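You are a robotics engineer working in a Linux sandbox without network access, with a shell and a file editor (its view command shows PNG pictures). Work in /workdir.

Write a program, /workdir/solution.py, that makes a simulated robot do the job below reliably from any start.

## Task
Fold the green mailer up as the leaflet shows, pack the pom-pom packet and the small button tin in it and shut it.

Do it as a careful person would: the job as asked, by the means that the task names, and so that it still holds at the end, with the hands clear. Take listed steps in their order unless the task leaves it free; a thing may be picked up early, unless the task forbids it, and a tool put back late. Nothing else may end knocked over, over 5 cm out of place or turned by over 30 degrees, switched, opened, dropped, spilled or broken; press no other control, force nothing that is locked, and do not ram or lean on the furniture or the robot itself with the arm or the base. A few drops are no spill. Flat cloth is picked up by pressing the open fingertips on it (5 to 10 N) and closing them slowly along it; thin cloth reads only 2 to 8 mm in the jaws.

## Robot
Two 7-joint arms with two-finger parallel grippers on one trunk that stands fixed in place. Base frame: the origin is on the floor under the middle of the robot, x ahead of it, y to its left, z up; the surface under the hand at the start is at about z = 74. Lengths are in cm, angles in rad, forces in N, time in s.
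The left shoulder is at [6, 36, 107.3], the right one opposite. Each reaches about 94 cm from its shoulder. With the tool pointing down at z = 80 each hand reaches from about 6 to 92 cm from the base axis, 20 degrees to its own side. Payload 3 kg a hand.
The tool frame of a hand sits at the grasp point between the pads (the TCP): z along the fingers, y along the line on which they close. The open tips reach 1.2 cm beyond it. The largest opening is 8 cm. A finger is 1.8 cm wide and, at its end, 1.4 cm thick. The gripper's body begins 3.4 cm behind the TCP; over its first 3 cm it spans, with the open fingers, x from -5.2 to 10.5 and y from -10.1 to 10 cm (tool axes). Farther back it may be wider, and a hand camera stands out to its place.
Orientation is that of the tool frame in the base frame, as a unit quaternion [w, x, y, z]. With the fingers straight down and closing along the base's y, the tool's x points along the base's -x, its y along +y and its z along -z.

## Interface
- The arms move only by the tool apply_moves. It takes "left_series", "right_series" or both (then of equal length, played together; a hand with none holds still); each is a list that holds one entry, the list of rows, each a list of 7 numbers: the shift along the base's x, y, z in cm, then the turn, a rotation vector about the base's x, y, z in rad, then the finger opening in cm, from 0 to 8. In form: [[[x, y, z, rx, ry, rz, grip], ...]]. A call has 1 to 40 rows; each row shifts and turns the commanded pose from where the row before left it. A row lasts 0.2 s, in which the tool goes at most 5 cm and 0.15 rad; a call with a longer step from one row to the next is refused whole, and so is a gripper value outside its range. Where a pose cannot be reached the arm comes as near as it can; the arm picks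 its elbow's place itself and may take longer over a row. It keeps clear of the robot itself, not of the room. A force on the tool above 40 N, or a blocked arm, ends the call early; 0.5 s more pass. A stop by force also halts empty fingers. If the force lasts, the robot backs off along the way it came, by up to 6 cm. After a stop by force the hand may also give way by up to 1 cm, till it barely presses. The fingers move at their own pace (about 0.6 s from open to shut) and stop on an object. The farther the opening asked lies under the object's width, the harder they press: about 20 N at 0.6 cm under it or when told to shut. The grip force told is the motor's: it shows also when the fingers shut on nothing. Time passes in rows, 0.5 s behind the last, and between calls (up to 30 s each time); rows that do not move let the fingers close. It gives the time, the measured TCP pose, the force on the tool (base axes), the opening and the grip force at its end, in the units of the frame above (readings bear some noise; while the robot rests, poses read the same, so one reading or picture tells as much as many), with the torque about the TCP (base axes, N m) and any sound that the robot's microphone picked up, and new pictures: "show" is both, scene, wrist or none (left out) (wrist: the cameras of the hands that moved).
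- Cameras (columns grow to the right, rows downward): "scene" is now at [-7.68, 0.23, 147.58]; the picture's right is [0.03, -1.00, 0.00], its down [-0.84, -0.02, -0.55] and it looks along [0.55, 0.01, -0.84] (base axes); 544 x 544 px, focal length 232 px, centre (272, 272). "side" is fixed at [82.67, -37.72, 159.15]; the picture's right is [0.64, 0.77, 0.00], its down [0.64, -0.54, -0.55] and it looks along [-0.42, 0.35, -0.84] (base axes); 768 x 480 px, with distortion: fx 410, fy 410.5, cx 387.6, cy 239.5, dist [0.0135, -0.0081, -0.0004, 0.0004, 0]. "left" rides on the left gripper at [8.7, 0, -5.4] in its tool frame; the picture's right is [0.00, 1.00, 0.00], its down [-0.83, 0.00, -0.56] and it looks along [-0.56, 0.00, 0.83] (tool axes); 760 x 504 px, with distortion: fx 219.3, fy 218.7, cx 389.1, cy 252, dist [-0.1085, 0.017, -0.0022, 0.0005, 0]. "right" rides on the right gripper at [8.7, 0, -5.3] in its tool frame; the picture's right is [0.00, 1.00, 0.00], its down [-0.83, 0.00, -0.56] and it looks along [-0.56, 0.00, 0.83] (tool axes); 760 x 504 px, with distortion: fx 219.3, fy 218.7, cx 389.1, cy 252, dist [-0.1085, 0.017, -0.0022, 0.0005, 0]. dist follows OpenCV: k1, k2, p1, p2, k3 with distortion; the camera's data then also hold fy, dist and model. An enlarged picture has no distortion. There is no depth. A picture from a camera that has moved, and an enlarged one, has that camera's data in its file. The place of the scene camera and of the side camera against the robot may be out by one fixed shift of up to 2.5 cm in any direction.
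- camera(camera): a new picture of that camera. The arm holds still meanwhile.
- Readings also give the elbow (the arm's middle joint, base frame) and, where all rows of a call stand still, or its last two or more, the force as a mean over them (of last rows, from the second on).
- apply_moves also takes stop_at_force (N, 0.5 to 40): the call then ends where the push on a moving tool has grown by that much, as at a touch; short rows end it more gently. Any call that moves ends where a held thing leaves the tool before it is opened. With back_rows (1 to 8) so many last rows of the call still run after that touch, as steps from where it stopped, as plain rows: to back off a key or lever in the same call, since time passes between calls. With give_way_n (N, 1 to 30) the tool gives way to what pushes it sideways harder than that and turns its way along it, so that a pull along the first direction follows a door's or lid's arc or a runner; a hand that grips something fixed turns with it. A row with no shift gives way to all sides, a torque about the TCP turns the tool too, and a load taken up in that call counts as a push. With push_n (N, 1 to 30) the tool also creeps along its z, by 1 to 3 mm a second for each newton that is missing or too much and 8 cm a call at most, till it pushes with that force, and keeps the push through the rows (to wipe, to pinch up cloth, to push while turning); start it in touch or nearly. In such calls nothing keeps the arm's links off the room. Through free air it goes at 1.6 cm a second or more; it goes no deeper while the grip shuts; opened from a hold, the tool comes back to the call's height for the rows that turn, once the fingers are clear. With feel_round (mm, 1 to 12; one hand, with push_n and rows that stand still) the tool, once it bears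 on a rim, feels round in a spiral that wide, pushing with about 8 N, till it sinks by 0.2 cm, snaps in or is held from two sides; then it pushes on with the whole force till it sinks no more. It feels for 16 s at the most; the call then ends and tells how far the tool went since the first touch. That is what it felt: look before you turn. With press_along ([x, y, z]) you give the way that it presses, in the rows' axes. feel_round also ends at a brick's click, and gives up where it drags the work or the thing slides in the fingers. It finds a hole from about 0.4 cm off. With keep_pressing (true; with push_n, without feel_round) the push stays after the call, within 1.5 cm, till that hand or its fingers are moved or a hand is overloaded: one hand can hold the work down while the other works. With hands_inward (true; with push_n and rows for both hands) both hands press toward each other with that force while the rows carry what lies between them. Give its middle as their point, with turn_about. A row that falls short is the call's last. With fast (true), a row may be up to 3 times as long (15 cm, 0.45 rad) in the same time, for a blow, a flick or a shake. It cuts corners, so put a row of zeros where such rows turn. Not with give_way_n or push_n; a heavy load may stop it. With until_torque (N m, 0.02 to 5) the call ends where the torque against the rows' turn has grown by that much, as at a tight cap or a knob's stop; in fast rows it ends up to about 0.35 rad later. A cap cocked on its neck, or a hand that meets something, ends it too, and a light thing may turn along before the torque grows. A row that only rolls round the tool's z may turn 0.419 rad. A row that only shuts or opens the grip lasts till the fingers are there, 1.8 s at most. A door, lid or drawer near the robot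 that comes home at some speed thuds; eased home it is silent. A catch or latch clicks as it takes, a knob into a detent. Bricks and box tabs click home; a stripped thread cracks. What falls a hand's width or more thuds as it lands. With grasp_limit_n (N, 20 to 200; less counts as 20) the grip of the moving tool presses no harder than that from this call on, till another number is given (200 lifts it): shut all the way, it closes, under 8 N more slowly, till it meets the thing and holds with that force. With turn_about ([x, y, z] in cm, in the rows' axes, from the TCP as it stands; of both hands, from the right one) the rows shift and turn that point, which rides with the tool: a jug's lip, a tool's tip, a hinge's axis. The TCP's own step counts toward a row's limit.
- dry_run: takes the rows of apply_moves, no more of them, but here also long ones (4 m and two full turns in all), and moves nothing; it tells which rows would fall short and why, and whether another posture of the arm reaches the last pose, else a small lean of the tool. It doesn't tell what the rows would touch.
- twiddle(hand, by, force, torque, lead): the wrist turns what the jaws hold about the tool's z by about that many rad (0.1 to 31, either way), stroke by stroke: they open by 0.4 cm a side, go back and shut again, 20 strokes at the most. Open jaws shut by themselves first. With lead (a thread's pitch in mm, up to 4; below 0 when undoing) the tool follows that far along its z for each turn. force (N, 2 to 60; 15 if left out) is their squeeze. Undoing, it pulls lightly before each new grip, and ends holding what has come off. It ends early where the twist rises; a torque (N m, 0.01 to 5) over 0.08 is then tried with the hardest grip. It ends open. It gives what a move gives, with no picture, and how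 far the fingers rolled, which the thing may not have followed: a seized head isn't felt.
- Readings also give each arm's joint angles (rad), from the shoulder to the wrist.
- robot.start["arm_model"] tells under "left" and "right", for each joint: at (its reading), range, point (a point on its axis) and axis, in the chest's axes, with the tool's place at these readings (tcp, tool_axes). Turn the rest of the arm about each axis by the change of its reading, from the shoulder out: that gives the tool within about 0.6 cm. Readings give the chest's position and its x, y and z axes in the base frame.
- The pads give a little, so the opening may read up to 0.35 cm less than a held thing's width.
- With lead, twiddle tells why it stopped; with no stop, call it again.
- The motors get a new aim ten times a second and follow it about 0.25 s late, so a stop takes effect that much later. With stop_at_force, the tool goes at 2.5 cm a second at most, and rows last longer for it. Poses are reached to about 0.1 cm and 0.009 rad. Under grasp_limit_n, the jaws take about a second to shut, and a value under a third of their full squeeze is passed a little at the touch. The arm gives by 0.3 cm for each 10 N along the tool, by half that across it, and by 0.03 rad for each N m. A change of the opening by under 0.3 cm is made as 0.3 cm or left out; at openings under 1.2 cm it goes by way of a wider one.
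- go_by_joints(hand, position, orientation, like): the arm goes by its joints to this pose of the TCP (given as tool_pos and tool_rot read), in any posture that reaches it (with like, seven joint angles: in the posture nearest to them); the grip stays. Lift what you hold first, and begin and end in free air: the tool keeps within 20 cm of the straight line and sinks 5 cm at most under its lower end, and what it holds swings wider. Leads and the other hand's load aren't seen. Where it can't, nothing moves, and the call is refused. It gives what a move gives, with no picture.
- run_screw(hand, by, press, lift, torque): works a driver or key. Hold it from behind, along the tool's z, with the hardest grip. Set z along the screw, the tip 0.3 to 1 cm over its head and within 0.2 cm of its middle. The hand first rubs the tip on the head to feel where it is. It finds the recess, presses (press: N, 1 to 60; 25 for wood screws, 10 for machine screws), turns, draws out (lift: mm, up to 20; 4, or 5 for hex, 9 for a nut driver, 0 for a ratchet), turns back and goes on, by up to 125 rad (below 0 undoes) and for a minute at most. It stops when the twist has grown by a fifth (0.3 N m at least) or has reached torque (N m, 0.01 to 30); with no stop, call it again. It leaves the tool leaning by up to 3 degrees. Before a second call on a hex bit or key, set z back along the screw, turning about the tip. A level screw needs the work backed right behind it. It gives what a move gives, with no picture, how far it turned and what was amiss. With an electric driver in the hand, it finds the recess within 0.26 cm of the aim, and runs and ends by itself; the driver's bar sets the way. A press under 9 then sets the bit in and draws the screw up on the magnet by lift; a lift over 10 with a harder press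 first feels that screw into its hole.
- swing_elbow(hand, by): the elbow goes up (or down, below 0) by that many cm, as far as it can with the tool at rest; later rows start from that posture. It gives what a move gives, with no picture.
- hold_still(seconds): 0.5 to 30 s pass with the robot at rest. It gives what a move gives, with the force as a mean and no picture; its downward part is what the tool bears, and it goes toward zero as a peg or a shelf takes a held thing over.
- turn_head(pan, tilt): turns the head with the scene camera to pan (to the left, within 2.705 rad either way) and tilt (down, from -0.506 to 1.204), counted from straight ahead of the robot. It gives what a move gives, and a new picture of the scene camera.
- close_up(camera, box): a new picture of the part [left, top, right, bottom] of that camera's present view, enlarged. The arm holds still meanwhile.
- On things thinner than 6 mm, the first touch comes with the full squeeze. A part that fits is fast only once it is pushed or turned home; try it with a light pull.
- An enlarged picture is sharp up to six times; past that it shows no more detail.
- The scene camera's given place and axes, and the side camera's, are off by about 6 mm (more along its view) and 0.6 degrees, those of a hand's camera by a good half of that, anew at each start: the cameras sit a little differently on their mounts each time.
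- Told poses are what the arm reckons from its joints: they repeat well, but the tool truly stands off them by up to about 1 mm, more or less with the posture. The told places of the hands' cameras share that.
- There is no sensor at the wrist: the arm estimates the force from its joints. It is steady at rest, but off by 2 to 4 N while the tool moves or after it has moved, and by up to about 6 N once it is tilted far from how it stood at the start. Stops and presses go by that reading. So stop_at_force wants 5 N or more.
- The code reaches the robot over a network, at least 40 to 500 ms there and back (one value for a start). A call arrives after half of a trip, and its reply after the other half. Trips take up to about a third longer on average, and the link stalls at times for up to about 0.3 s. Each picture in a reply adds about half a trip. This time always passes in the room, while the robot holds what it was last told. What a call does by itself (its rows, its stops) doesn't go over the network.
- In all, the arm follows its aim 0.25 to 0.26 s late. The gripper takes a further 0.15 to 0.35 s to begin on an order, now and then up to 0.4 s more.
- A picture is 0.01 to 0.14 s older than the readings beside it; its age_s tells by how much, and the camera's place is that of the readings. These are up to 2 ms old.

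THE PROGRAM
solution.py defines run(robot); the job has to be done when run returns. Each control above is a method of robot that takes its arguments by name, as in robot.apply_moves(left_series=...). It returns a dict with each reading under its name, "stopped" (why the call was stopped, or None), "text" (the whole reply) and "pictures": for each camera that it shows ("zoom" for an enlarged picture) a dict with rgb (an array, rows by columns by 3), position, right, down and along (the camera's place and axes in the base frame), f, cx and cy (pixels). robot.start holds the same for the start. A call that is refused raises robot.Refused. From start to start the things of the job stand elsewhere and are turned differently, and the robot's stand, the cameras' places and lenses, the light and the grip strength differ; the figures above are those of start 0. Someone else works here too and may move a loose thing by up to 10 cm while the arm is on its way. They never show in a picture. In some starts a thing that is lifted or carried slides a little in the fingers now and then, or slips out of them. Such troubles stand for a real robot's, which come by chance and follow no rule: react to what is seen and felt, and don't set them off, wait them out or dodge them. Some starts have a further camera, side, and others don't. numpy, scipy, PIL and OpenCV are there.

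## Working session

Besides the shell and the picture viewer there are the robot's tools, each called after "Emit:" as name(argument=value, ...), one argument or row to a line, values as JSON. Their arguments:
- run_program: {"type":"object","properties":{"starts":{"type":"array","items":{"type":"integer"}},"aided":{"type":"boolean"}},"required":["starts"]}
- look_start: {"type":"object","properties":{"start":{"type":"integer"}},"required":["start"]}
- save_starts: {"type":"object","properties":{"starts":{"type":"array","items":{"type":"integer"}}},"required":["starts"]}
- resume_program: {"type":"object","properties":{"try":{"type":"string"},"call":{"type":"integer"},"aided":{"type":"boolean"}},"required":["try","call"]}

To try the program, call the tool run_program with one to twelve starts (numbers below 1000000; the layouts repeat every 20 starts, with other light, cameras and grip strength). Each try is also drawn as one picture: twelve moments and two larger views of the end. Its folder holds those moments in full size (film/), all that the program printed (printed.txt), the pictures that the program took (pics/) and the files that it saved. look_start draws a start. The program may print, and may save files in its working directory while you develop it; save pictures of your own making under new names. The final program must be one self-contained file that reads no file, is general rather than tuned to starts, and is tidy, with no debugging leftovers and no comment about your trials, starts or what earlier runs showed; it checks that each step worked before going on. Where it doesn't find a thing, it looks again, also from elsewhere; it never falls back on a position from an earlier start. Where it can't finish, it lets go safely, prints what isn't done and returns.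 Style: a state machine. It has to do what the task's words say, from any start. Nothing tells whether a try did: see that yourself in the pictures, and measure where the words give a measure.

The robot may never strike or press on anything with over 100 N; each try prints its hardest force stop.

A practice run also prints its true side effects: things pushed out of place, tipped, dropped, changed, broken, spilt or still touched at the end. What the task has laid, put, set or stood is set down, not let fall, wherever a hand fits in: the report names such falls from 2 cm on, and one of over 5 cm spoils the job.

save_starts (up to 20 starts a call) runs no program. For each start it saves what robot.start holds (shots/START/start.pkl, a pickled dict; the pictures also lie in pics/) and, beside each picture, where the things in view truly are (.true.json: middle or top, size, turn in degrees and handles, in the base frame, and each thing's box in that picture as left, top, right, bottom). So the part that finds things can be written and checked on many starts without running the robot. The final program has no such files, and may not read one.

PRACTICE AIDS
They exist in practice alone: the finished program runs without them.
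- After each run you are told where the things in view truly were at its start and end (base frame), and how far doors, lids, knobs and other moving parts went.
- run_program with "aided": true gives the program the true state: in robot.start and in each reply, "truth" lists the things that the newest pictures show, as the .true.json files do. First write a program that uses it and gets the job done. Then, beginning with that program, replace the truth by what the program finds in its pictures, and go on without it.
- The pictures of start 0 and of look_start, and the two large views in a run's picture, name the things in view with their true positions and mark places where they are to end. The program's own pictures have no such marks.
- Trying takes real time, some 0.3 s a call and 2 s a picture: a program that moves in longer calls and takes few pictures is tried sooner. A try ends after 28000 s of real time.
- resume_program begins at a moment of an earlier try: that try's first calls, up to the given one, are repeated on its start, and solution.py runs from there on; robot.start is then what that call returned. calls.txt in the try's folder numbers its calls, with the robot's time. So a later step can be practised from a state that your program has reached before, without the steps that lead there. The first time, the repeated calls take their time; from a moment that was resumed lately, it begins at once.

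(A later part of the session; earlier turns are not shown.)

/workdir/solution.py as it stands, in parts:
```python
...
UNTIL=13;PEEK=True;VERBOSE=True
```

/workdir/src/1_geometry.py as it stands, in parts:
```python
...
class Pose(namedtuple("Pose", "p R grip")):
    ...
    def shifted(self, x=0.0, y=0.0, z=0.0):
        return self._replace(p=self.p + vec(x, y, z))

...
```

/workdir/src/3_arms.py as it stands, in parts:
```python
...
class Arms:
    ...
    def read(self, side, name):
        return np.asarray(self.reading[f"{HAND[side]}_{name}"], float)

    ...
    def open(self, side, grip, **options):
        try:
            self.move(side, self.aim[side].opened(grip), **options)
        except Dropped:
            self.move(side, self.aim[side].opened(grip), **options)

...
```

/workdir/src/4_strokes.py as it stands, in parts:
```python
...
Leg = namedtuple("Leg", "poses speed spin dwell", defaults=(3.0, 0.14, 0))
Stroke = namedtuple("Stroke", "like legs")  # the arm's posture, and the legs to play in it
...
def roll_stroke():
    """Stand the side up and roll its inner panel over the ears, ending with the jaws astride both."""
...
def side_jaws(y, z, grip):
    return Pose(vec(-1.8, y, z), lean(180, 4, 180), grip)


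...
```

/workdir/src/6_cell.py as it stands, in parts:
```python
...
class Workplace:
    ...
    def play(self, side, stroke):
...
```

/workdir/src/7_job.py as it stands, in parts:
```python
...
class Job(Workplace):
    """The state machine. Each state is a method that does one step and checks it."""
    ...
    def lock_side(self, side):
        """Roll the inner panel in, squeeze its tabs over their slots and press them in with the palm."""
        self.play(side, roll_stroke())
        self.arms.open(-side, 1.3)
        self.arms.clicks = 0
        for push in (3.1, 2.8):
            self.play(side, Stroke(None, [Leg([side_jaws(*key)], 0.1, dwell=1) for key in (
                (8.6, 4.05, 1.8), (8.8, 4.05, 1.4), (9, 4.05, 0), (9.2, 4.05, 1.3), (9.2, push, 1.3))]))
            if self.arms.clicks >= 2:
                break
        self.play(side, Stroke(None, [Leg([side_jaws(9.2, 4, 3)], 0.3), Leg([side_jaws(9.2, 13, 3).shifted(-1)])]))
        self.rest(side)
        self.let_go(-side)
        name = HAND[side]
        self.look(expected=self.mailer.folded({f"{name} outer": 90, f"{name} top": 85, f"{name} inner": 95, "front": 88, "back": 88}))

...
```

```bash
cd /workdir; cat src/2_vision.py src/5_pushing.py
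```

```text
# ---------------------------------------------------------------- pictures

HEAD_MOUNT, HAND_MOUNT = vec(2, 2, 2, 0.7, 0.7, 0.7), vec(0.35, 0.35, 1, 0.35, 0.35, 0.35)  # how far off they may sit


class View:
    """A picture with its camera, put right by a shift (cm) and a turn (degrees) in its own axes."""

    def __init__(self, picture, mount=None):
        self.picture = picture
        self.rgb = np.asarray(picture["rgb"])
        self.eye = vec(*picture["position"])
        self.axes = np.array([picture["right"], picture["down"], picture["along"]], float)
        if mount is not None:
            self.eye = self.eye + mount[:3] @ self.axes
            self.axes = Rotation.from_rotvec(np.radians(mount[3:])).as_matrix().T @ self.axes
        self.focal = vec(picture["f"], picture.get("fy", picture["f"]))
        self.centre = vec(picture["cx"], picture["cy"]) - 0.5

    def project(self, points):
        local = (np.asarray(points, float) - self.eye) @ self.axes.T
        x, y = np.moveaxis(local[..., :2] / np.maximum(local[..., 2:], 1e-3), -1, 0)
        if self.picture.get("dist") is not None:
            k1, k2, p1, p2, k3 = self.picture["dist"]
            r2 = np.minimum(x * x + y * y, 8)
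            k = 1 + r2 * (k1 + r2 * (k2 + r2 * k3))
            x, y = x * k + 2 * p1 * x * y + p2 * (r2 + 2 * x * x), y * k + p1 * (r2 + 2 * y * y) + 2 * p2 * x * y
        return np.stack([x, y], -1) * self.focal + self.centre

    def pixel_size(self, point):
        return np.linalg.norm(point - self.eye) / self.focal[0]

    def smooth(self):
        return cv2.GaussianBlur(self.rgb.astype(np.float32), (0, 0), 0.7)


def sample(image, pixels):
    pixels = np.clip(pixels, -9999, 9999).astype(np.float32)
    return cv2.remap(image, pixels[..., 0], pixels[..., 1], cv2.INTER_LINEAR)


def is_green(rgb):
    r, g, b = np.moveaxis(rgb, -1, 0)
    return (g > 1.2 * r + 3) & (g > 1.08 * b + 2)


def is_wood(rgb):
    r, g, b = np.moveaxis(rgb, -1, 0)
    return (r > 1.3 * b + 8) & (r > g)


def is_red(rgb):
    r, g, b = np.moveaxis(rgb, -1, 0)
    return (r > 1.45 * g + 8) & (g - b < 0.28 * (r - g))


def is_blue(rgb):
    r, g, b = np.moveaxis(rgb, -1, 0)
    return (b > 1.2 * r + 8) & (b > 1.1 * g + 2)


def disc(radius):
    size = 2 * max(1, int(round(radius))) + 1
    return cv2.getStructuringElement(cv2.MORPH_ELLIPSE, (size, size))


def fill(shape, polygons):
    mask = np.zeros(shape, np.uint8)
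    for polygon in polygons:
        cv2.fillPoly(mask, [np.int32(np.round(np.clip(polygon, -9999, 9999) * 16))], 1, shift=4)
    return mask


class Chart:
    """A grid over the table; its rows run along x and its columns along y."""

    def __init__(self, step, x=(12, 110), y=(-70, 70)):
        self.step, self.origin = step, vec(x[0], y[0])
        self.x, self.y = np.meshgrid(np.arange(*x, step), np.arange(*y, step), indexing="ij")

    def of(self, view, z, image=None):
        """What a view shows on the level z, as from straight above."""
        points = np.stack([self.x, self.y, np.full_like(self.x, z)], -1)
        return sample(view.smooth() if image is None else image, view.project(points))

    def cells(self, points):
        return ((np.asarray(points)[..., :2] - self.origin) / self.step)[..., ::-1]

    def place(self, cell):
        return vec(*cell)[::-1] * self.step + self.origin


# ---------------------------------------------------------------- finding the mailer

def silhouette(view, mailer):
    return fill(view.rgb.shape[:2], [view.project(PANELS[name].corners @ R.T + t)
                                     for name, (R, t) in mailer.faces(view.eye).items()])


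def match_coarsely(view, mailer, yaws):
    """The mailer moved to where its silhouette, cast on the table, covers the green best."""
    chart = Chart(0.6, (-15, 150), (-90, 90))
    score = chart.of(view, mailer.z + CARD, np.where(is_green(view.smooth()), 1, -1).astype(np.float32))
    best = (-np.inf, mailer)
    for yaw in yaws:
        guess = replace(mailer, yaw=yaw)
        shadows = []
        for name, (R, t) in guess.placements().items():
            rays = PANELS[name].corners @ R.T + t - view.eye
            shadows.append(chart.cells(view.eye + rays * (mailer.z + CARD - view.eye[2]) / rays[:, 2:]))
        low, high = np.floor(np.vstack(shadows).min(0)), np.vstack(shadows).max(0)
        stencil = fill(np.int32(high - low + 2)[::-1], [s - low for s in shadows]).astype(np.float32)
        _, value, _, cell = cv2.minMaxLoc(cv2.matchTemplate(score, stencil, cv2.TM_CCORR))
        if value > best[0]:
            dy, dx = (vec(*cell) - low) * chart.step
            best = value, replace(guess, x=guess.x + dx, y=guess.y + dy)
    return best[1]


def rim_pixels(view, mailer, chosen):
    faces = mailer.faces(view.eye)
    return view.project(np.vstack([RIMS[name][0][which] @ faces[name][0].T + faces[name][1]
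                                   for name, which in chosen.items()]))


def find_edges(view, mailer, reach):
    """Pair the points of the model's silhouette with the nearest end of the green.

    Gives the points chosen on each panel, the pixels found, the directions searched and the
    share of the silhouette that was found, of as much as nothing hides.
    """
    covered, smooth = silhouette(view, mailer).astype(np.float32), view.smooth()
    steps = np.arange(-reach - 2.5, reach + 2.6, 0.5)
    green, greenness = is_green(smooth).astype(np.float32), smooth[..., 1] - smooth[..., 0]
    size = vec(*covered.shape[::-1])
    chosen, found, ways, total = {}, [], [], 0
    for name, (R, t) in mailer.faces(view.eye).items():
        points, normals = RIMS[name]
        pixels = view.project(points @ R.T + t)
        along = view.project((points + 0.2 * np.cross(normals, (0, 0, 1))) @ R.T + t) - pixels
        outward = view.project((points + 0.2 * normals) @ R.T + t) - pixels
        way = along[:, ::-1] * (1, -1) / (np.linalg.norm(along, axis=1, keepdims=True) + 1e-9)
        way *= np.where((way * outward).sum(1, keepdims=True) < 0, -1, 1)
        beyond = pixels[:, None] + way[:, None] * vec(1.6, 3, 5)[:, None]
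        outer = (sample(covered, beyond).max(1) < 0.5) & ((pixels > 8) & (pixels < size - 8)).all(1)
        line = pixels[:, None] + way[:, None] * steps[:, None]
        inside = sample(green, line) > 0.5
        ends = inside[:, :-9] & inside[:, 2:-7] & inside[:, 4:-5] & ~inside[:, 5:-4] & ~inside[:, 7:-2]
        nearest = np.where(ends, abs(steps[4:-5]), np.inf).argmin(1)
        good = outer & ends.any(1)
        window = nearest[:, None] + np.arange(9)
        drop = np.take_along_axis(np.maximum(-np.diff(sample(greenness, line)), 0), window, 1) + 1e-6
        offset = (drop * (steps[window] + 0.25)).sum(1) / drop.sum(1)
        open_to_view = inside[:, -1] | is_wood(sample(smooth, line[:, :1])[:, 0])
        chosen[name], total = good, total + (good | outer & open_to_view).sum()
        found.append((pixels + way * offset[:, None])[good])
        ways.append(way[good])
    found = np.vstack(found)
    return chosen, found, np.vstack(ways), len(found) / max(total, 1)


def fit_edges(pictures, mailer, creases=(), mount=None, loose_mount=None, move=True):
    """Fit the mailer's place, some of its creases and, if it is loose, the camera's mount.

    Gives the mailer, the mount and the share of the silhouette that lies on an edge.
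    """
    mount = np.zeros(6) if mount is None else mount
    spread = np.r_[np.full(3, 20 if move else 1e-3), np.full(len(creases), 6.0),
                   np.full(6, 1e-3) if loose_mount is None else loose_mount]
    free = spread > 0.01
    belief = np.r_[np.full(3 + len(creases), 0.5), np.full(6, 4.0)][free]

    def unpack(values):
        change = np.zeros(len(spread))
        change[free] = values * spread[free]
        folds = {name: mailer.folds.get(name, 0) + d for name, d in zip(creases, change[3:])}
        moved = replace(mailer, x=mailer.x + change[0], y=mailer.y + change[1], yaw=wrap(mailer.yaw + change[2]))
        return moved.folded(folds), mount + change[-6:]

    def misses(values, pairs):
        guess, shift = unpack(values)
        gaps = [((rim_pixels(View(picture, shift), guess, chosen) - found) * ways).sum(1)
                for picture, (chosen, found, ways, _) in zip(pictures, pairs)]
        return np.r_[np.concatenate(gaps), belief * values]

    values = np.zeros(free.sum())
    for reach in (1.6, 0.9, 0.5, 0.35):
        guess, shift = unpack(values)
        views = [View(picture, shift) for picture in pictures]
        pairs = [find_edges(view, guess, max(2, reach / view.pixel_size(guess.world((0, 0, 0))))) for view in views]
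        if min(len(pair[1]) for pair in pairs) < 30:
            return guess, shift, 0.0
        values = least_squares(misses, values, args=(pairs,), loss="cauchy", f_scale=0.4 + reach,
                               x_scale="jac", max_nfev=12).x
    return (*unpack(values), min(pair[3] for pair in pairs))


# ---------------------------------------------------------------- the table and the things to pack

Item = namedtuple("Item", "name side colour outline band width spot")
PACKET = Item("pom-pom packet", LEFT, is_red, vec((4.25, 2.4), (-4.25, 2.4), (-4.25, -2.4), (4.25, -2.4)),
              band=(0.5, 2.1), width=4.8, spot=(-0.6, 2.9))
TIN = Item("button tin", RIGHT, is_blue, 2.7 * vec(*map(cos_sin, range(0, 360, 15))),
           band=(1.8, 2.3), width=5.3, spot=(-1.2, -3.2))


def woodiness(chart, view, mailer):
    """How like the table round the mailer each cell is, from 0 to about 1; NaN on the mailer."""
    top = chart.of(view, mailer.z)
    card = cv2.dilate(chart.of(view, mailer.z, silhouette(view, mailer)), disc(1 / chart.step))
    ring = cv2.dilate(card, disc(4 / chart.step)) > card
    light = top.sum(-1)
    usual_light = np.percentile(light[ring], 70)
    warmth = (top[..., 0] - top[..., 2]) / np.maximum(light, usual_light / 1.5)
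    return np.where(card, np.nan, warmth / np.percentile(warmth[ring], 65))


def find_table_edge(view, mailer):
    """The x of the table's near edge, from a view that looks toward the robot; or None."""
    x, y, _ = mailer.world(CENTRE)
    chart = Chart(0.1, (14, x + 2), (y - 32, y + 32))
    profile = np.nanmedian(woodiness(chart, view, mailer), 1)
    off = np.flatnonzero(profile < 0.55)
    return float(chart.x[off[-1], 0]) if len(off) and off[-1] < len(profile) - 30 else None


def find_far_limit(view, mailer, edge):
    """The x up to which the middle of the table is free."""
    chart = Chart(0.5, (edge + 2, edge + 60), (-26, 26))
    taken = (woodiness(chart, view, mailer) < 0.55).astype(np.uint8)
    taken = cv2.morphologyEx(taken, cv2.MORPH_OPEN, np.ones((3, 25), np.uint8))
    return float(chart.x[(taken > 0) & (chart.x > edge + 25)].min(initial=edge + 60))


def item_silhouette(view, item, place):
    corners = [place.world(np.c_[item.outline, np.full(len(item.outline), z)]) for z in item.band]
    return cv2.convexHull(view.project(np.vstack(corners)).astype(np.float32))[:, 0]


def find_item(view, item, level, edge, near=None):
    """Where the item lies flat on a level: the patch of its colour that fits its shape, or None."""
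    chart = Chart(0.25, (edge - 2, edge + 48), (-58, 58))
    coloured = item.colour(view.smooth()).astype(np.uint8)
    count, patches, stats, centres = cv2.connectedComponentsWithStats(
        cv2.morphologyEx(chart.of(view, level + item.band[1], coloured), cv2.MORPH_CLOSE, disc(5)))
    area = cv2.contourArea(np.float32(item.outline)) / chart.step ** 2
    fits = []
    for patch in range(1, count):
        if not 0.3 < stats[patch, cv2.CC_STAT_AREA] / area < 2.5:
            continue
        guess = Frame(*chart.place(centres[patch]), level, 0.0)
        if near is None or np.hypot(guess.x - near.x, guess.y - near.y) < 3:
            cells = np.argwhere(patches == patch) * chart.step + chart.origin
            pixels = view.project(np.c_[cells, np.full(len(cells), level + item.band[1])])
            fits.append(fit_item(view, item, guess, cv2.convexHull(pixels.astype(np.float32))[:, 0]))
    overlap, place = max(fits, key=lambda fit: fit[0], default=(0, None))
    return place if overlap > 0.6 else None


def fit_item(view, item, guess, hull):
    def mismatch(values):
        model = item_silhouette(view, item, Frame(values[0], values[1], guess.z, 20 * values[2]))
        common = cv2.intersectConvexConvex(model, hull)[0]
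        return -common / (cv2.contourArea(model) + cv2.contourArea(hull) - common)

    start = min((vec(guess.x, guess.y, yaw / 20) for yaw in range(-90, 90, 10)), key=mismatch)
    best = minimize(mismatch, start, method="Nelder-Mead",
                    options={"initial_simplex": start + np.r_[np.zeros((1, 3)), np.eye(3) / 2], "xatol": 0.01})
    return -best.fun, Frame(best.x[0], best.x[1], guess.z, (20 * best.x[2] + 90) % 180 - 90)

# ---------------------------------------------------------------- pushing the flat blank

Table = namedtuple("Table", "z edge far")
Push = namedtuple("Push", "track normal result")
GYRATION = 13.3  # how far from its centre the blank's friction acts
FINGERS = 1.45  # half the width of the shut fingertips


def flat(points):
    """Places on the table as complex numbers."""
    return np.asarray(points)[..., 0] + 1j * np.asarray(points)[..., 1]


def straight_edges():
    """Where a fingertip fits against the blank's outline: places from its centre, and inward normals."""
    outlines = [np.float32(panel.corners[:, :2]) for panel in PANELS.values()]

    def on_card(z):
        return any(cv2.pointPolygonTest(outline, (z.real, z.imag), False) >= 0 for outline in outlines)

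    rim = [(p, n) for points, normals in RIMS.values() for p, n in zip(flat(points), flat(normals))]
    fit = [(p, n) for p, n in rim if all(on_card(p + n * complex(-0.2, aside)) for aside in (-1.6, 1.6))
           and not any(on_card(p + n * complex(out, aside)) for out in (0.4, 2, 4.5) for aside in (-2, 0, 2))]
    places, normals = np.array(fit[::3]).T
    return places - flat(CENTRE), -normals


class PushPlanner:
    """Searches for pushes of one finger that bring the blank square to the table's near edge.

    A push in a fixed direction of the blank moves it along an arc. States are the place of the
    blank's centre and its heading, both as complex numbers.
    """

    def __init__(self, table):
        self.table = table
        places, normals = straight_edges()
        place, normal, skew, length = np.broadcast_arrays(
            places[:, None, None], normals[:, None, None], np.radians([-9, 0, 9])[:, None], vec(1.5, 3, 5, 8, 12, 17))
        force = normal * np.exp(1j * skew)
        rate = (np.conj(place) * force).imag / GYRATION ** 2 + 1e-9
        travel = length / abs(force + 1j * rate * place)
        keep = abs(rate * travel) < np.radians(48)
        self.place, self.normal, self.length = place[keep], normal[keep], length[keep]
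        self.pivot, self.angle = (1j * force / rate)[keep], (rate * travel)[keep]
        corners = np.vstack([panel.corners for panel in PANELS.values()])
        self.hull = flat(cv2.convexHull(np.float32(corners[:, :2]))[:, 0]) - flat(CENTRE)

    def distance(self, centre, heading):
        """How far a state is from those in which the front wall overhangs."""
        base, yaw = centre - flat(CENTRE) * heading, abs(np.angle(heading))
        ahead = np.maximum(abs(base.real - self.table.edge - 8.6) - 0.6, 0)
        return np.sqrt(ahead ** 2 + np.maximum(abs(base.imag) - 4, 0) ** 2 + (GYRATION * np.maximum(yaw - 0.1, 0)) ** 2)

    def trespass(self, centre, heading, things):
        """By how much the blank comes too near the edge, the back of the table or other things."""
        hull = centre[:, None] + heading[:, None] * self.hull
        worst = np.maximum.reduce([self.table.edge + 7 - centre.real, hull.real.max(1) - self.table.far + 2,
                                   abs(hull.imag).max(1) - 40])
        for thing in things:
            worst = np.maximum(worst, 6.5 - abs(hull - thing).min(1))
        return np.maximum(worst, 0)

    def carried(self, points, share):
        return self.pivot + (points - self.pivot) * np.exp(1j * self.angle * share)

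    def successors(self, centre, heading):
        finger = self.place - FINGERS * self.normal
        track = centre[:, None] + heading[:, None] * np.array(
            [finger - self.normal, self.carried(finger, 0.5), self.carried(finger, 1)])[:, None]
        free = ((track.real > self.table.edge + 2.5) & (track.real < min(self.table.far - 11.5, 74))
                & (abs(track.imag) < 33)).all(0)
        state, push = np.nonzero(free)
        return (state, push, centre[state] + heading[state] * self.carried(0, 1)[push],
                heading[state] * np.exp(1j * self.angle[push]))

    def plan(self, mailer, things):
        """The first push of the best series, or None if none gains anything."""
        centre, heading = np.array([flat(mailer.world(CENTRE))]), np.exp(1j * np.radians([mailer.yaw]))
        start = centre[0], heading[0]
        first, spent, best = None, np.zeros(1), (4 * self.distance(*start) + 20, None)
        for _ in range(10):
            allowed = self.trespass(centre, heading, things)
            state, push, centre, heading = self.successors(centre, heading)
            first, spent = push if first is None else first[state], spent[state] + 5 + 0.3 * self.length[push]
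            left = self.distance(centre, heading)
            order = np.argsort(spent + 2 * left)
            order = order[self.trespass(centre[order], heading[order], things) <= allowed[state[order]]]
            cell = np.round(centre[order] / 1.5) + 1000 * np.round(np.angle(heading[order]) / 0.1)
            order = order[np.sort(np.unique(cell, return_index=True)[1])[:80]]
            if not len(order):
                break
            centre, heading, first, spent, left = (a[order] for a in (centre, heading, first, spent, left))
            cost = spent + 4 * left + 6 * (left > 0)
            best = min(best, (cost.min(), first[cost.argmin()]), key=lambda option: option[0])
            if spent.min() + 5 > best[0]:
                break
        return None if best[1] is None else self.describe(best[1], mailer, *start)

    def describe(self, push, mailer, centre, heading):
        finger = self.place - FINGERS * self.normal
        track = [(finger - 1.2 * self.normal)[push]] + [self.carried(finger, s)[push] for s in np.linspace(0, 1, 7)]
        base = centre + heading * self.carried(-flat(CENTRE), 1)[push]
        result = replace(mailer, x=base.real, y=base.imag, yaw=wrap(mailer.yaw + np.degrees(self.angle[push])))
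        normal = np.degrees(np.angle(heading * self.normal[push]) + self.angle[push] / 2)
        return Push([(z.real, z.imag) for z in centre + heading * np.array(track)], normal, result)
```

```bash
cd /workdir; cat dev/build.sh; cat dev/harness.py 2>/dev/null; cat dev/logs.sh; ls dev
```

```text
#!/bin/bash
# dev/build.sh [final | RUN:STATE] ['python settings']
cd /workdir; cat src/[1-9]*.py > solution.py
if [ "$1" != final ]; then
  cat dev/harness.py >> solution.py
  if [ -n "$1" ] && [ "$1" != - ]; then f=$(ls runs/${1%:*}*/state_${1#*:}_*.txt | sort -V | head -1); echo "STATE='$(cat $f)'" >> solution.py; echo $f; fi
  echo "$2" >> solution.py
fi
python3 -m py_compile solution.py


# ======================= dev harness (not part of the final program)
import pickle as _pk, base64 as _b64, traceback as _tb, time as _time, builtins as _bi
np.set_printoptions(precision=2, suppress=True, linewidth=200)
_LOG = open('log.txt', 'w')
def print(*a): _LOG.write(' '.join(map(str, a)) + '\n'); _LOG.flush()
_SH = {'left lid wing':'Lw','right lid wing':'Rw','tuck flap':'flap','lid':'lid','back wall':'back','front wall':'front','left back ear':'Lbe','right back ear':'Rbe','left front ear':'Lfe','right front ear':'Rfe','left outer wall':'Lo','right outer wall':'Ro','left wall top':'Lt','right wall top':'Rt','left inner wall':'Li','right inner wall':'Ri'}
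class _Proxy:
    def __init__(s, r, n): s._r = r; s.start = r.start; s.Refused = r.Refused; s.n = n; s.T = {}; s.fresh = {}; s.t = 0; s.maxf = 0; s.margin = (999,); s.pics = 0; s.elb = 0
    def __getattr__(s, k):
        def f(**kw):
            if PEEK and k == 'apply_moves': kw['show'] = 'scene'
            o = getattr(s._r, k)(**kw); s.n += 1; s.t = o.get('time_s', s.t)
            if o.get('truth'): s.fresh = {t['name']: t for t in o['truth']}; s.T.update(s.fresh)
            if o.get('pictures'): s.pic = o['pictures']
            ex = [l for l in o['text'].split('\n') if not l.startswith(('time_s', 'left_', 'right_', 'chest', 'head', 'stops so far', 'hardest press', 'left joints', 'right joints'))]
            if k in ('apply_moves', 'go_by_joints', 'hold_still'):
                if o['stopped'] and 'as was asked' not in o['stopped']: print(f'  #{s.n} STOP', o['stopped'][:110])
                elif ex and not o['stopped']: print(f'  #{s.n} NOTE', ' / '.join(ex)[:200])
                for h in ('left', 'right'):
                    q = np.array(o[h + '_joint angles']); lim = np.array(_MODEL[h]['range']); m = np.degrees(np.minimum(q - lim[:, 0], lim[:, 1] - q))
                    s.margin = min(s.margin, (int(m.min()), h[0] + str(m.argmin() + 1)))
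                    s.elb = max(s.elb, -o['right_elbow'][1])
                    if h + '_series' in kw: s.maxf = max(s.maxf, np.linalg.norm(o[h + '_contact_force']))
                if VERBOSE: print(f'   #{s.n} {k[:5]}', *[f"{h[0]} {np.array(o[h+'_tool_pos'])} F{np.round(o[h+'_contact_force']).astype(int)} g{o[h+'_opening']} q{str(np.degrees(o[h+'_joint angles']).astype(int).tolist()).replace(' ','')} e{o[h+'_elbow'][1]:.0f}" for h in ('left', 'right') if h + '_series' in kw or kw.get('hand') == h], _angles(s) if PEEK and k == 'apply_moves' else '')
            return o
        return f
VERBOSE = False; LOOKS = False; STATE = None; PEEK = False; UNTIL = None; SNAP = True; _MODEL = None
def _angles(P, T=None):
    T = dict(T or P.fresh); m = P.T.get('green mailer')
    for k, e, sg in (('back wall', 'back ear', 1), ('front wall', 'front ear', -1)):
        ax = [np.array(T[n]['axis']) * np.sign(T[n]['axis'][2]) for n in ('green mailer left ' + e, 'green mailer right ' + e) if n in T]
        if ax and 'green mailer ' + k not in T and abs(ax[0][2]) > 0.1 and m:
            c, sn = cos_sin(m['yaw'] + 90); T['green mailer ' + k] = {'now': np.degrees(np.arctan2(ax[0][2], sg * (ax[0][0] * c + ax[0][1] * sn)))}
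    return ' '.join(f"{k}={T['green mailer '+n]['now']:.0f}" for n, k in _SH.items() if 'green mailer ' + n in T and abs(T['green mailer ' + n]['now']) > 1.5)
def _cmp(job):
    P = job.robot; M = job.mailer; m = P.T.get('green mailer')
    o = f'({M.x:.1f},{M.y:.1f},{M.yaw:.1f})' if M else ''
    if m and M: o += f" err({M.x-m['centre'][0]:.1f},{M.y-m['centre'][1]:.1f},{wrap(M.yaw-m['yaw']-90):.1f})" + (f" tilt{m['tilt']}" if m['tilt'] else '')
    return o
_fit = fit_edges
def fit_edges(*a, **k):
    o = _fit(*a, **k); fit_edges.share = o[2]; return o
_look = Workplace.look
def _look2(self, *a, **k):
    try: return _look(self, *a, **k)
    finally:
        if LOOKS or fit_edges.share < 0.6: print(f'    #{self.robot.n} look', _cmp(self), find_edges.last, *[f'{c}~{self.mailer.folds.get(c,0):.0f}' for c in a])
        if SNAP and self.robot.T: _SNAPS.append((self.robot.n, self.robot.pic.get('zoom'), self.mounts['scene'], vars(self.mailer), dict(self.robot.fresh), _CUR[0]))
Workplace.look = _look2
_edges = find_edges
def find_edges(*a, **k):
    o = _edges(*a, **k); find_edges.last = f'q{o[3]:.2f} n{len(o[1])}'; return o
_inpl = Workplace.in_place
def _inpl2(self):
    o = _inpl(self)
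    if LOOKS or not o: print(f'    #{self.robot.n} in_place', o, find_edges.last, _cmp(self))
    return o
Workplace.in_place = _inpl2
_SNAPS = []; _CUR = ['']
_states = Job.states
def _enc(v):
    if isinstance(v, (Frame,)): return ('@', type(v).__name__, vars(v))
    if isinstance(v, Hold): return ('@', 'G', [k for k, g in globals().items() if g is v][0])
    if isinstance(v, (Pose, Table)): return ('@', type(v).__name__, v._asdict())
    if isinstance(v, dict): return {k: (np.zeros((544, 544, 3), np.uint8) if k == 'rgb' else _enc(x)) for k, x in v.items()}
    return v
def _dec(v):
    if isinstance(v, tuple) and v[:1] == ('@',): return globals()[v[2]] if v[1] == 'G' else globals()[v[1]](**v[2])
    if isinstance(v, dict): return {k: _dec(x) for k, x in v.items()}
    return v
def _states2(self):
    import zlib
    S = _states(self); out = []
    for i, (name, f) in enumerate(S):
        def g(i=i, name=name, f=f):
            P = self.robot; _CUR[0] = name; n0 = P.n; P.maxf = 0; P.elb = 0; P.margin = (999,)
            if i < _FIRST[0]: return
            _FIRST[0] = 0
            d = {k: v for k, v in vars(self).items() if k not in ('robot', 'arms')}
            open(f'state_{i}_{n0}.txt', 'w').write(_b64.b64encode(zlib.compress(_pk.dumps((i, n0, _enc(d), _enc(self.arms.aim), _MODEL)))).decode())
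            if UNTIL is not None and i > UNTIL: raise SystemExit
            try: return f()
            except Exception as e:
                print('  !!', type(e).__name__, str(e)[:120], *[f'{t.name}:{t.lineno}' for t in _tb.extract_tb(e.__traceback__)[1:]][-4:]); raise
            finally: print(f'{i} [{n0}] {name[:26]} t={P.t:.0f} F{P.maxf:.0f} e{P.elb:.0f} m{P.margin[0]}{"".join(P.margin[1:])}', _cmp(self), _angles(P), self.table if i == 0 else '')
        out.append((name, g))
    return out
Job.states = _states2
_FIRST = [0]
_init = Workplace.__init__
def _init2(self, robot):
    global _MODEL
    import zlib
    if STATE:
        i, n, d, aim, _MODEL = _pk.loads(zlib.decompress(_b64.b64decode(STATE))); robot.start['arm_model'] = _MODEL
        _init(self, _Proxy(robot, n)); vars(self).update(_dec(d)); self.arms.aim = _dec(aim); _FIRST[0] = i
    else:
        _MODEL = robot.start['arm_model']; _init(self, _Proxy(robot, 0))
Workplace.__init__ = _init2
_run = run
def run(robot):
    try: _run(robot)
    except (SystemExit, Trouble): pass
    except Exception: print(_tb.format_exc()[-900:])
    finally:
        if _SNAPS: _pk.dump(_SNAPS, open('snaps.pkl', 'wb'))
#!/bin/bash
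n=${1:-$(ls /workdir/runs | tail -1 | cut -c1-3)}; for d in /workdir/runs/${n}_*; do echo "== $(basename $d)"; sed -E 's/out of reach, approached as far as the arm can/OOR/; s/ \(the readings are from after the stop\)//; s/; the commanded pose.*//; s/np.float64//g; s/([0-9]\.[0-9][0-9])[0-9]+/\1/g' $d/log.txt | cut -c1-220; done
best.py
build.sh
crop.py
dp.py
geo.py
harness.py
k2.py
kin.py
lib.py
log.sh
logs.sh
mk.sh
model.py
opt.py
py
sheet.py
steps.py
steps_proven.py
```

```bash
cd /workdir; cat > /tmp/x.py <<'E'
LOOKS=True;UNTIL=13;VERBOSE=True;PEEK=True
def lock_side(self, side):
    global VERBOSE, PEEK
    VERBOSE=PEEK=False
    self.play(side, roll_stroke())
    VERBOSE=PEEK=True
    self.arms.open(-side, 1.3)
    self.arms.clicks = 0
    self.play(side, Stroke(None, [Leg([side_jaws(*key)], 0.1, dwell=0) for key in (
        (8.6, 4.05, 1.8), (8.8, 4.05, 1.4), (9, 4.05, 1.0), (9.0, 3.7, 1.0), (9.0, 3.4, 1.0), (9.0, 3.1, 1.0), (9.0, 2.9, 1.0))]))
    self.play(side, Stroke(None, [Leg([side_jaws(9.2, 4, 3)], 0.3), Leg([side_jaws(9.2, 13, 3).shifted(-1)])]))
Job.lock_side = lock_side
E
dev/build.sh 058:13 "$(cat /tmp/x.py)"
```

```text
runs/058_start28/state_13_284.txt
```

Emit:
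resume_program(
  try="058_start28",
  call=284,
  aided=true,
)

```text
start 28: the program ran to its end; ended at 578 s after 22 calls; force stops 0; side effects: none; picture: runs/064_start28/film.png
truly, at the start (base frame, cm): green mailer middle [52.5, 4.2, 74.1], turned -27.0 degrees; pom-pom packet middle [54.8, 38.3, 74.9], turned -125.0 degrees; green mailer inside top [52.7, 4.6, 74.3], turned -27.0 degrees; small button tin middle [45.7, -21.4, 74.9], turned 88.0 degrees; green mailer left lid wing middle [51.0, 24.5, 74.1], turned to 0.0 degrees (shut 90.0, open 0.0); green mailer lid middle [60.4, 19.8, 74.1], turned to -0.0 degrees (shut 90.0, open 0.0); green mailer tuck flap middle [64.1, 27.1, 74.1], turned to -0.0 degrees (shut 90.0, open 0.0); green mailer left back ear middle [46.2, 17.1, 74.1], turned to 0.0 degrees (shut 90.0, open 0.0); green mailer right front ear middle [58.9, -8.7, 74.1], turned to -0.0 degrees (shut 90.0, open 0.0); green mailer back wall middle [56.5, 12.1, 74.1], turned to -0.0 degrees (shut 90.0, open 0.0); green mailer right inner wall middle [69.8, -4.6, 74.1], turned to 0.0 degrees (shut 90.0, open 0.0); green mailer right wall top middle [66.8, -3.0, 74.1], turned to 0.0 degrees (shut 90.0, open 0.0); green mailer right outer wall middle [63.7, -1.4, 74.1], turned to -0.0 degrees (shut 90.0, open 0.0); green mailer right lid wing middle [69.8, 15.0, 74.1], turned to 0.0 degrees (shut 90.0, open 0.0); green mailer left outer wall middle [41.4, 9.8, 74.1], turned to -0.0 degrees (shut 90.0, open 0.0); green mailer left wall top middle [38.3, 11.4, 74.1], turned to -0.0 degrees (shut 90.0, open 0.0)
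truly, at the end (base frame, cm): green mailer middle [52.5, 0.0, 74.1], turned -89.0 degrees; pom-pom packet middle [54.8, 38.3, 74.9], turned -125.0 degrees; green mailer inside top [52.9, 0.0, 74.3], turned -89.0 degrees; small button tin middle [57.0, -33.6, 74.9], turned 89.0 degrees; green mailer left front ear middle [49.1, 9.4, 77.3], turned to 79.4 degrees (shut 90.0, open 0.0); green mailer right wall top middle [52.6, -9.1, 80.5], turned to 82.1 degrees (shut 90.0, open 0.0); green mailer front wall middle [46.8, -0.1, 77.3], turned to 87.8 degrees (shut 90.0, open 0.0); green mailer right lid wing middle [58.6, -10.5, 86.0], turned to 0.0 degrees (shut 90.0, open 0.0); green mailer right front ear middle [49.4, -9.1, 77.3], turned to 89.5 degrees (shut 90.0, open 0.0); green mailer left back ear middle [55.7, 9.0, 77.3], turned to 89.2 degrees (shut 90.0, open 0.0); green mailer right inner wall middle [52.6, -8.7, 77.4], turned to 97.2 degrees (shut 90.0, open 0.0); green mailer right outer wall middle [52.6, -9.4, 77.3], turned to 89.6 degrees (shut 90.0, open 0.0); green mailer left outer wall middle [52.4, 12.5, 74.2], turned to 0.1 degrees (shut 90.0, open 0.0); green mailer right back ear middle [55.9, -9.0, 77.3], turned to 89.5 degrees (shut 90.0, open 0.0); green mailer left wall top middle [52.4, 15.9, 74.2], turned to -0.1 degrees (shut 90.0, open 0.0); green mailer lid middle [58.5, 0.0, 85.9], turned to 0.8 degrees (shut 90.0, open 0.0)
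truly, parts that move: green mailer left lid wing turns from 90 (shut) to 0 (open) degrees: 0 at the start, -1.4 to 0 on the way, -1.4 at the end; green mailer lid turns from 90 (shut) to 0 (open) degrees: -0 at the start, -0 to 0.9 on the way, 0.8 at the end; green mailer tuck flap turns from 90 (shut) to 0 (open) degrees: -0 at the start, -0 to -0 on the way, -0 at the end; green mailer left back ear turns from 90 (shut) to 0 (open) degrees: 0 at the start, 0 to 89.6 on the way, 89.2 at the end; green mailer right front ear turns from 90 (shut) to 0 (open) degrees: -0 at the start, -0 to 90 on the way, 89.5 at the end; green mailer back wall turns from 90 (shut) to 0 (open) degrees: -0 at the start, -0 to 87.9 on the way, 87.9 at the end; green mailer right inner wall turns from 90 (shut) to 0 (open) degrees: 0 at the start, 0 to 109.6 on the way, 97.2 at the end; green mailer right wall top turns from 90 (shut) to 0 (open) degrees: 0 at the start, 0 to 99.1 on the way, 82.1 at the end
```

```bash
cd /workdir; dev/logs.sh
```

```text
== 064_start28
   #296 apply l [46.74  6.53 80.26] F[-2  0  3] g1.27 q[-1,26,34,136,80,16,-138] e32 back=86 front=90 Lbe=90 Rbe=90 Lfe=80 Rfe=90 Ro=90 Rt=99 Ri=60
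   #297 apply r [51.1  -8.66 78.2 ] F[1 2 6] g2.02 q[12,28,15,131,-28,17,52] e-29 back=86 front=87 Lbe=90 Rbe=89 Lfe=80 Rfe=89 Ro=89 Rt=95 Ri=68
   #298 apply r [51.04 -8.89 78.25] F[1 2 6] g1.7 q[11,28,15,132,-28,17,51] e-29 back=86 front=86 Lbe=89 Rbe=89 Lfe=80 Rfe=89 Ro=89 Rt=83 Ri=84
  #299 STOP stopped in row 2 (right hand): the held thing left the tool
   #299 apply r [51.04 -9.19 78.29] F[ 1 -1  2] g1.0 q[12,28,15,132,-29,18,52] e-29 back=86 front=86 Lbe=89 Rbe=90 Lfe=80 Rfe=90 Ro=90 Rt=69 Ri=109
   #300 apply r [51.05 -9.12 78.27] F[ 4 -2  6] g0.97 q[12,28,15,132,-28,18,52] e-29 back=86 front=86 Lbe=89 Rbe=90 Lfe=80 Rfe=90 Ro=90 Rt=69 Ri=110
  #301 NOTE heard: click, click
   #301 apply r [51.05 -9.02 77.88] F[ 2 -1  7] g0.95 q[12,28,14,131,-29,18,52] e-29 back=86 front=86 Lbe=89 Rbe=90 Lfe=79 Rfe=90 Ro=90 Rt=81 Ri=99
   #302 apply r [51.04 -9.02 77.69] F[1 0 9] g0.95 q[13,29,14,131,-29,17,53] e-29 back=88 front=88 Lbe=89 Rbe=90 Lfe=79 Rfe=90 Ro=90 Rt=81 Ri=99
   #303 apply r [51.06 -9.02 77.47] F[0 0 9] g0.95 q[13,29,14,131,-29,17,53] e-29 back=88 front=88 Lbe=89 Rbe=90 Lfe=79 Rfe=90 Ro=90 Rt=81 Ri=99
   #304 apply r [51.06 -9.   77.37] F[-3 -2 12] g0.95 q[13,29,14,131,-29,17,53] e-29 back=88 front=88 Lbe=89 Rbe=90 Lfe=79 Rfe=90 Ro=90 Rt=82 Ri=98
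   #305 apply r [51.01 -9.37 77.96] F[ 1  0 -2] g3.05 q[12,28,15,132,-28,18,52] e-29 back=88 front=88 Lbe=89 Rbe=90 Lfe=79 Rfe=90 Ro=90 Rt=82 Ri=97
   #306 apply r [50.02 -9.38 86.9 ] F[ 2  0 -1] g3.05 q[5,14,24,136,-16,27,43] e-31 back=88 front=88 Lbe=89 Rbe=90 Lfe=79 Rfe=90 Ro=90 Rt=82 Ri=97
13 [284] lock the right side wall t=578 F13 e36 m22r4 (52.7,-0.2,0.3) err(0.2,-0.2,-0.7) back=88 front=88 Lbe=89 Rbe=90 Lfe=79 Rfe=90 Ro=90 Rt=82 Ri=97 
```

```bash
cd /workdir; python3 - <<'E'
import re
p='src/7_job.py'; s=open(p).read()
old=s[s.index('        for push in (3.1, 2.8):'):s.index('        self.play(side, Stroke(None, [Leg([side_jaws(9.2, 4, 3)]')]
new='''        for grip in (1.0, 0.0):
            self.play(side, Stroke(None, [Leg([side_jaws(*key)], 0.1) for key in (
                (8.6, 4.05, 1.8), (8.8, 4.05, 1.4), (9, 4.05, grip), (9, 3.6, grip), (9, 3.1, grip))]))
            if self.arms.clicks >= 2:
                break
'''
s=s.replace(old,new); open(p,'w').write(s)
E
dev/build.sh 058:13 'LOOKS=True'
```

```text
runs/058_start28/state_13_284.txt
```

Emit:
resume_program(
  try="058_start28",
  call=284,
  aided=true,
)

```text
start 28: the program ran to its end; ended at 602 s after 35 calls; force stops 1, the hardest at 40 N; side effects: kit mailer right inner is still touched; picture: runs/065_start28/film.png
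truly, at the start (base frame, cm): green mailer middle [52.5, 4.2, 74.1], turned -27.0 degrees; pom-pom packet middle [54.8, 38.3, 74.9], turned -125.0 degrees; green mailer inside top [52.7, 4.6, 74.3], turned -27.0 degrees; small button tin middle [45.7, -21.4, 74.9], turned 88.0 degrees; green mailer left lid wing middle [51.0, 24.5, 74.1], turned to 0.0 degrees (shut 90.0, open 0.0); green mailer lid middle [60.4, 19.8, 74.1], turned to -0.0 degrees (shut 90.0, open 0.0); green mailer tuck flap middle [64.1, 27.1, 74.1], turned to -0.0 degrees (shut 90.0, open 0.0); green mailer left back ear middle [46.2, 17.1, 74.1], turned to 0.0 degrees (shut 90.0, open 0.0); green mailer right front ear middle [58.9, -8.7, 74.1], turned to -0.0 degrees (shut 90.0, open 0.0); green mailer back wall middle [56.5, 12.1, 74.1], turned to -0.0 degrees (shut 90.0, open 0.0); green mailer right inner wall middle [69.8, -4.6, 74.1], turned to 0.0 degrees (shut 90.0, open 0.0); green mailer right wall top middle [66.8, -3.0, 74.1], turned to 0.0 degrees (shut 90.0, open 0.0); green mailer right outer wall middle [63.7, -1.4, 74.1], turned to -0.0 degrees (shut 90.0, open 0.0); green mailer right lid wing middle [69.8, 15.0, 74.1], turned to 0.0 degrees (shut 90.0, open 0.0); green mailer left outer wall middle [41.4, 9.8, 74.1], turned to -0.0 degrees (shut 90.0, open 0.0); green mailer left wall top middle [38.3, 11.4, 74.1], turned to -0.0 degrees (shut 90.0, open 0.0)
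truly, at the end (base frame, cm): green mailer middle [52.6, -0.9, 74.1], turned -91.0 degrees; pom-pom packet middle [54.8, 38.3, 74.9], turned -125.0 degrees; green mailer inside top [53.0, -0.9, 74.3], turned -91.0 degrees; small button tin middle [57.0, -33.6, 74.9], turned 89.0 degrees; green mailer right front ear middle [48.9, -8.4, 77.1], turned to 125.6 degrees (shut 90.0, open 0.0); green mailer right inner wall middle [52.5, -9.0, 80.3], turned to 72.7 degrees (shut 90.0, open 0.0); green mailer front wall middle [47.0, -0.8, 77.3], turned to 90.6 degrees (shut 90.0, open 0.0); green mailer right wall top middle [52.4, -12.2, 80.4], turned to 44.5 degrees (shut 90.0, open 0.0); green mailer right outer wall middle [52.5, -11.3, 77.1], turned to 70.7 degrees (shut 90.0, open 0.0); green mailer right back ear middle [55.7, -9.8, 77.2], turned to 94.3 degrees (shut 90.0, open 0.0); green mailer right lid wing middle [58.3, -11.5, 86.0], turned to 0.0 degrees (shut 90.0, open 0.0); green mailer back wall middle [58.4, -1.0, 77.3], turned to 88.8 degrees (shut 90.0, open 0.0); green mailer lid middle [58.5, -1.0, 85.9], turned to 0.4 degrees (shut 90.0, open 0.0); green mailer left front ear middle [49.5, 9.1, 77.1], turned to 68.5 degrees (shut 90.0, open 0.0); green mailer left back ear middle [56.0, 8.1, 77.2], turned to 89.0 degrees (shut 90.0, open 0.0); green mailer tuck flap middle [58.5, -1.0, 94.2], turned to 1.3 degrees (shut 90.0, open 0.0)
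truly, parts that move: green mailer left lid wing turns from 90 (shut) to 0 (open) degrees: 0 at the start, -1.4 to 0 on the way, -1.3 at the end; green mailer lid turns from 90 (shut) to 0 (open) degrees: -0 at the start, -0 to 0.9 on the way, 0.4 at the end; green mailer tuck flap turns from 90 (shut) to 0 (open) degrees: -0 at the start, -0 to 1.3 on the way, 1.3 at the end; green mailer left back ear turns from 90 (shut) to 0 (open) degrees: 0 at the start, 0 to 89.6 on the way, 89 at the end; green mailer right front ear turns from 90 (shut) to 0 (open) degrees: -0 at the start, -0 to 125.6 on the way, 125.6 at the end; green mailer back wall turns from 90 (shut) to 0 (open) degrees: -0 at the start, -0 to 88.8 on the way, 88.8 at the end; green mailer right inner wall turns from 90 (shut) to 0 (open) degrees: 0 at the start, 0 to 113.6 on the way, 72.7 at the end; green mailer right wall top turns from 90 (shut) to 0 (open) degrees: 0 at the start, 0 to 98.8 on the way, 44.5 at the end
```

```bash
cd /workdir; dev/logs.sh
```

```text
== 065_start28
  #299 STOP stopped in row 2 (right hand): the held thing left the tool
    #314 look (52.9,-0.4,0.1) err(0.4,0.2,1.1) q0.84 n234
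13 [284] lock the right side wall t=593 F24 e36 m22r4 (52.9,-0.4,0.1) err(0.4,0.2,1.1) back=85 front=84 Lbe=89 Rbe=88 Lfe=68 Rfe=82 Ro=51 Rt=52 Ri=64 
    #318 in_place True q0.85 n246 (52.9,-0.4,0.1) err(0.4,0.2,1.1)
  #319 STOP stopped in row 8 (right hand): the force on the tool passed its limit at 40 N (the readings are from after the
  !! Trouble stopped in row 8 (right hand): the force on the tool passed its limit at 40 N; th hold:1030 move:994 move:529 move_both:516
14 [314] raise the left side wall t=602 F5 e33 m26l4 (52.9,-0.4,0.1) err(0.3,0.5,1.1) back=89 front=91 Lbe=89 Rbe=95 Lfe=68 Rfe=126 Ro=71 Rt=44 Ri=73 
```

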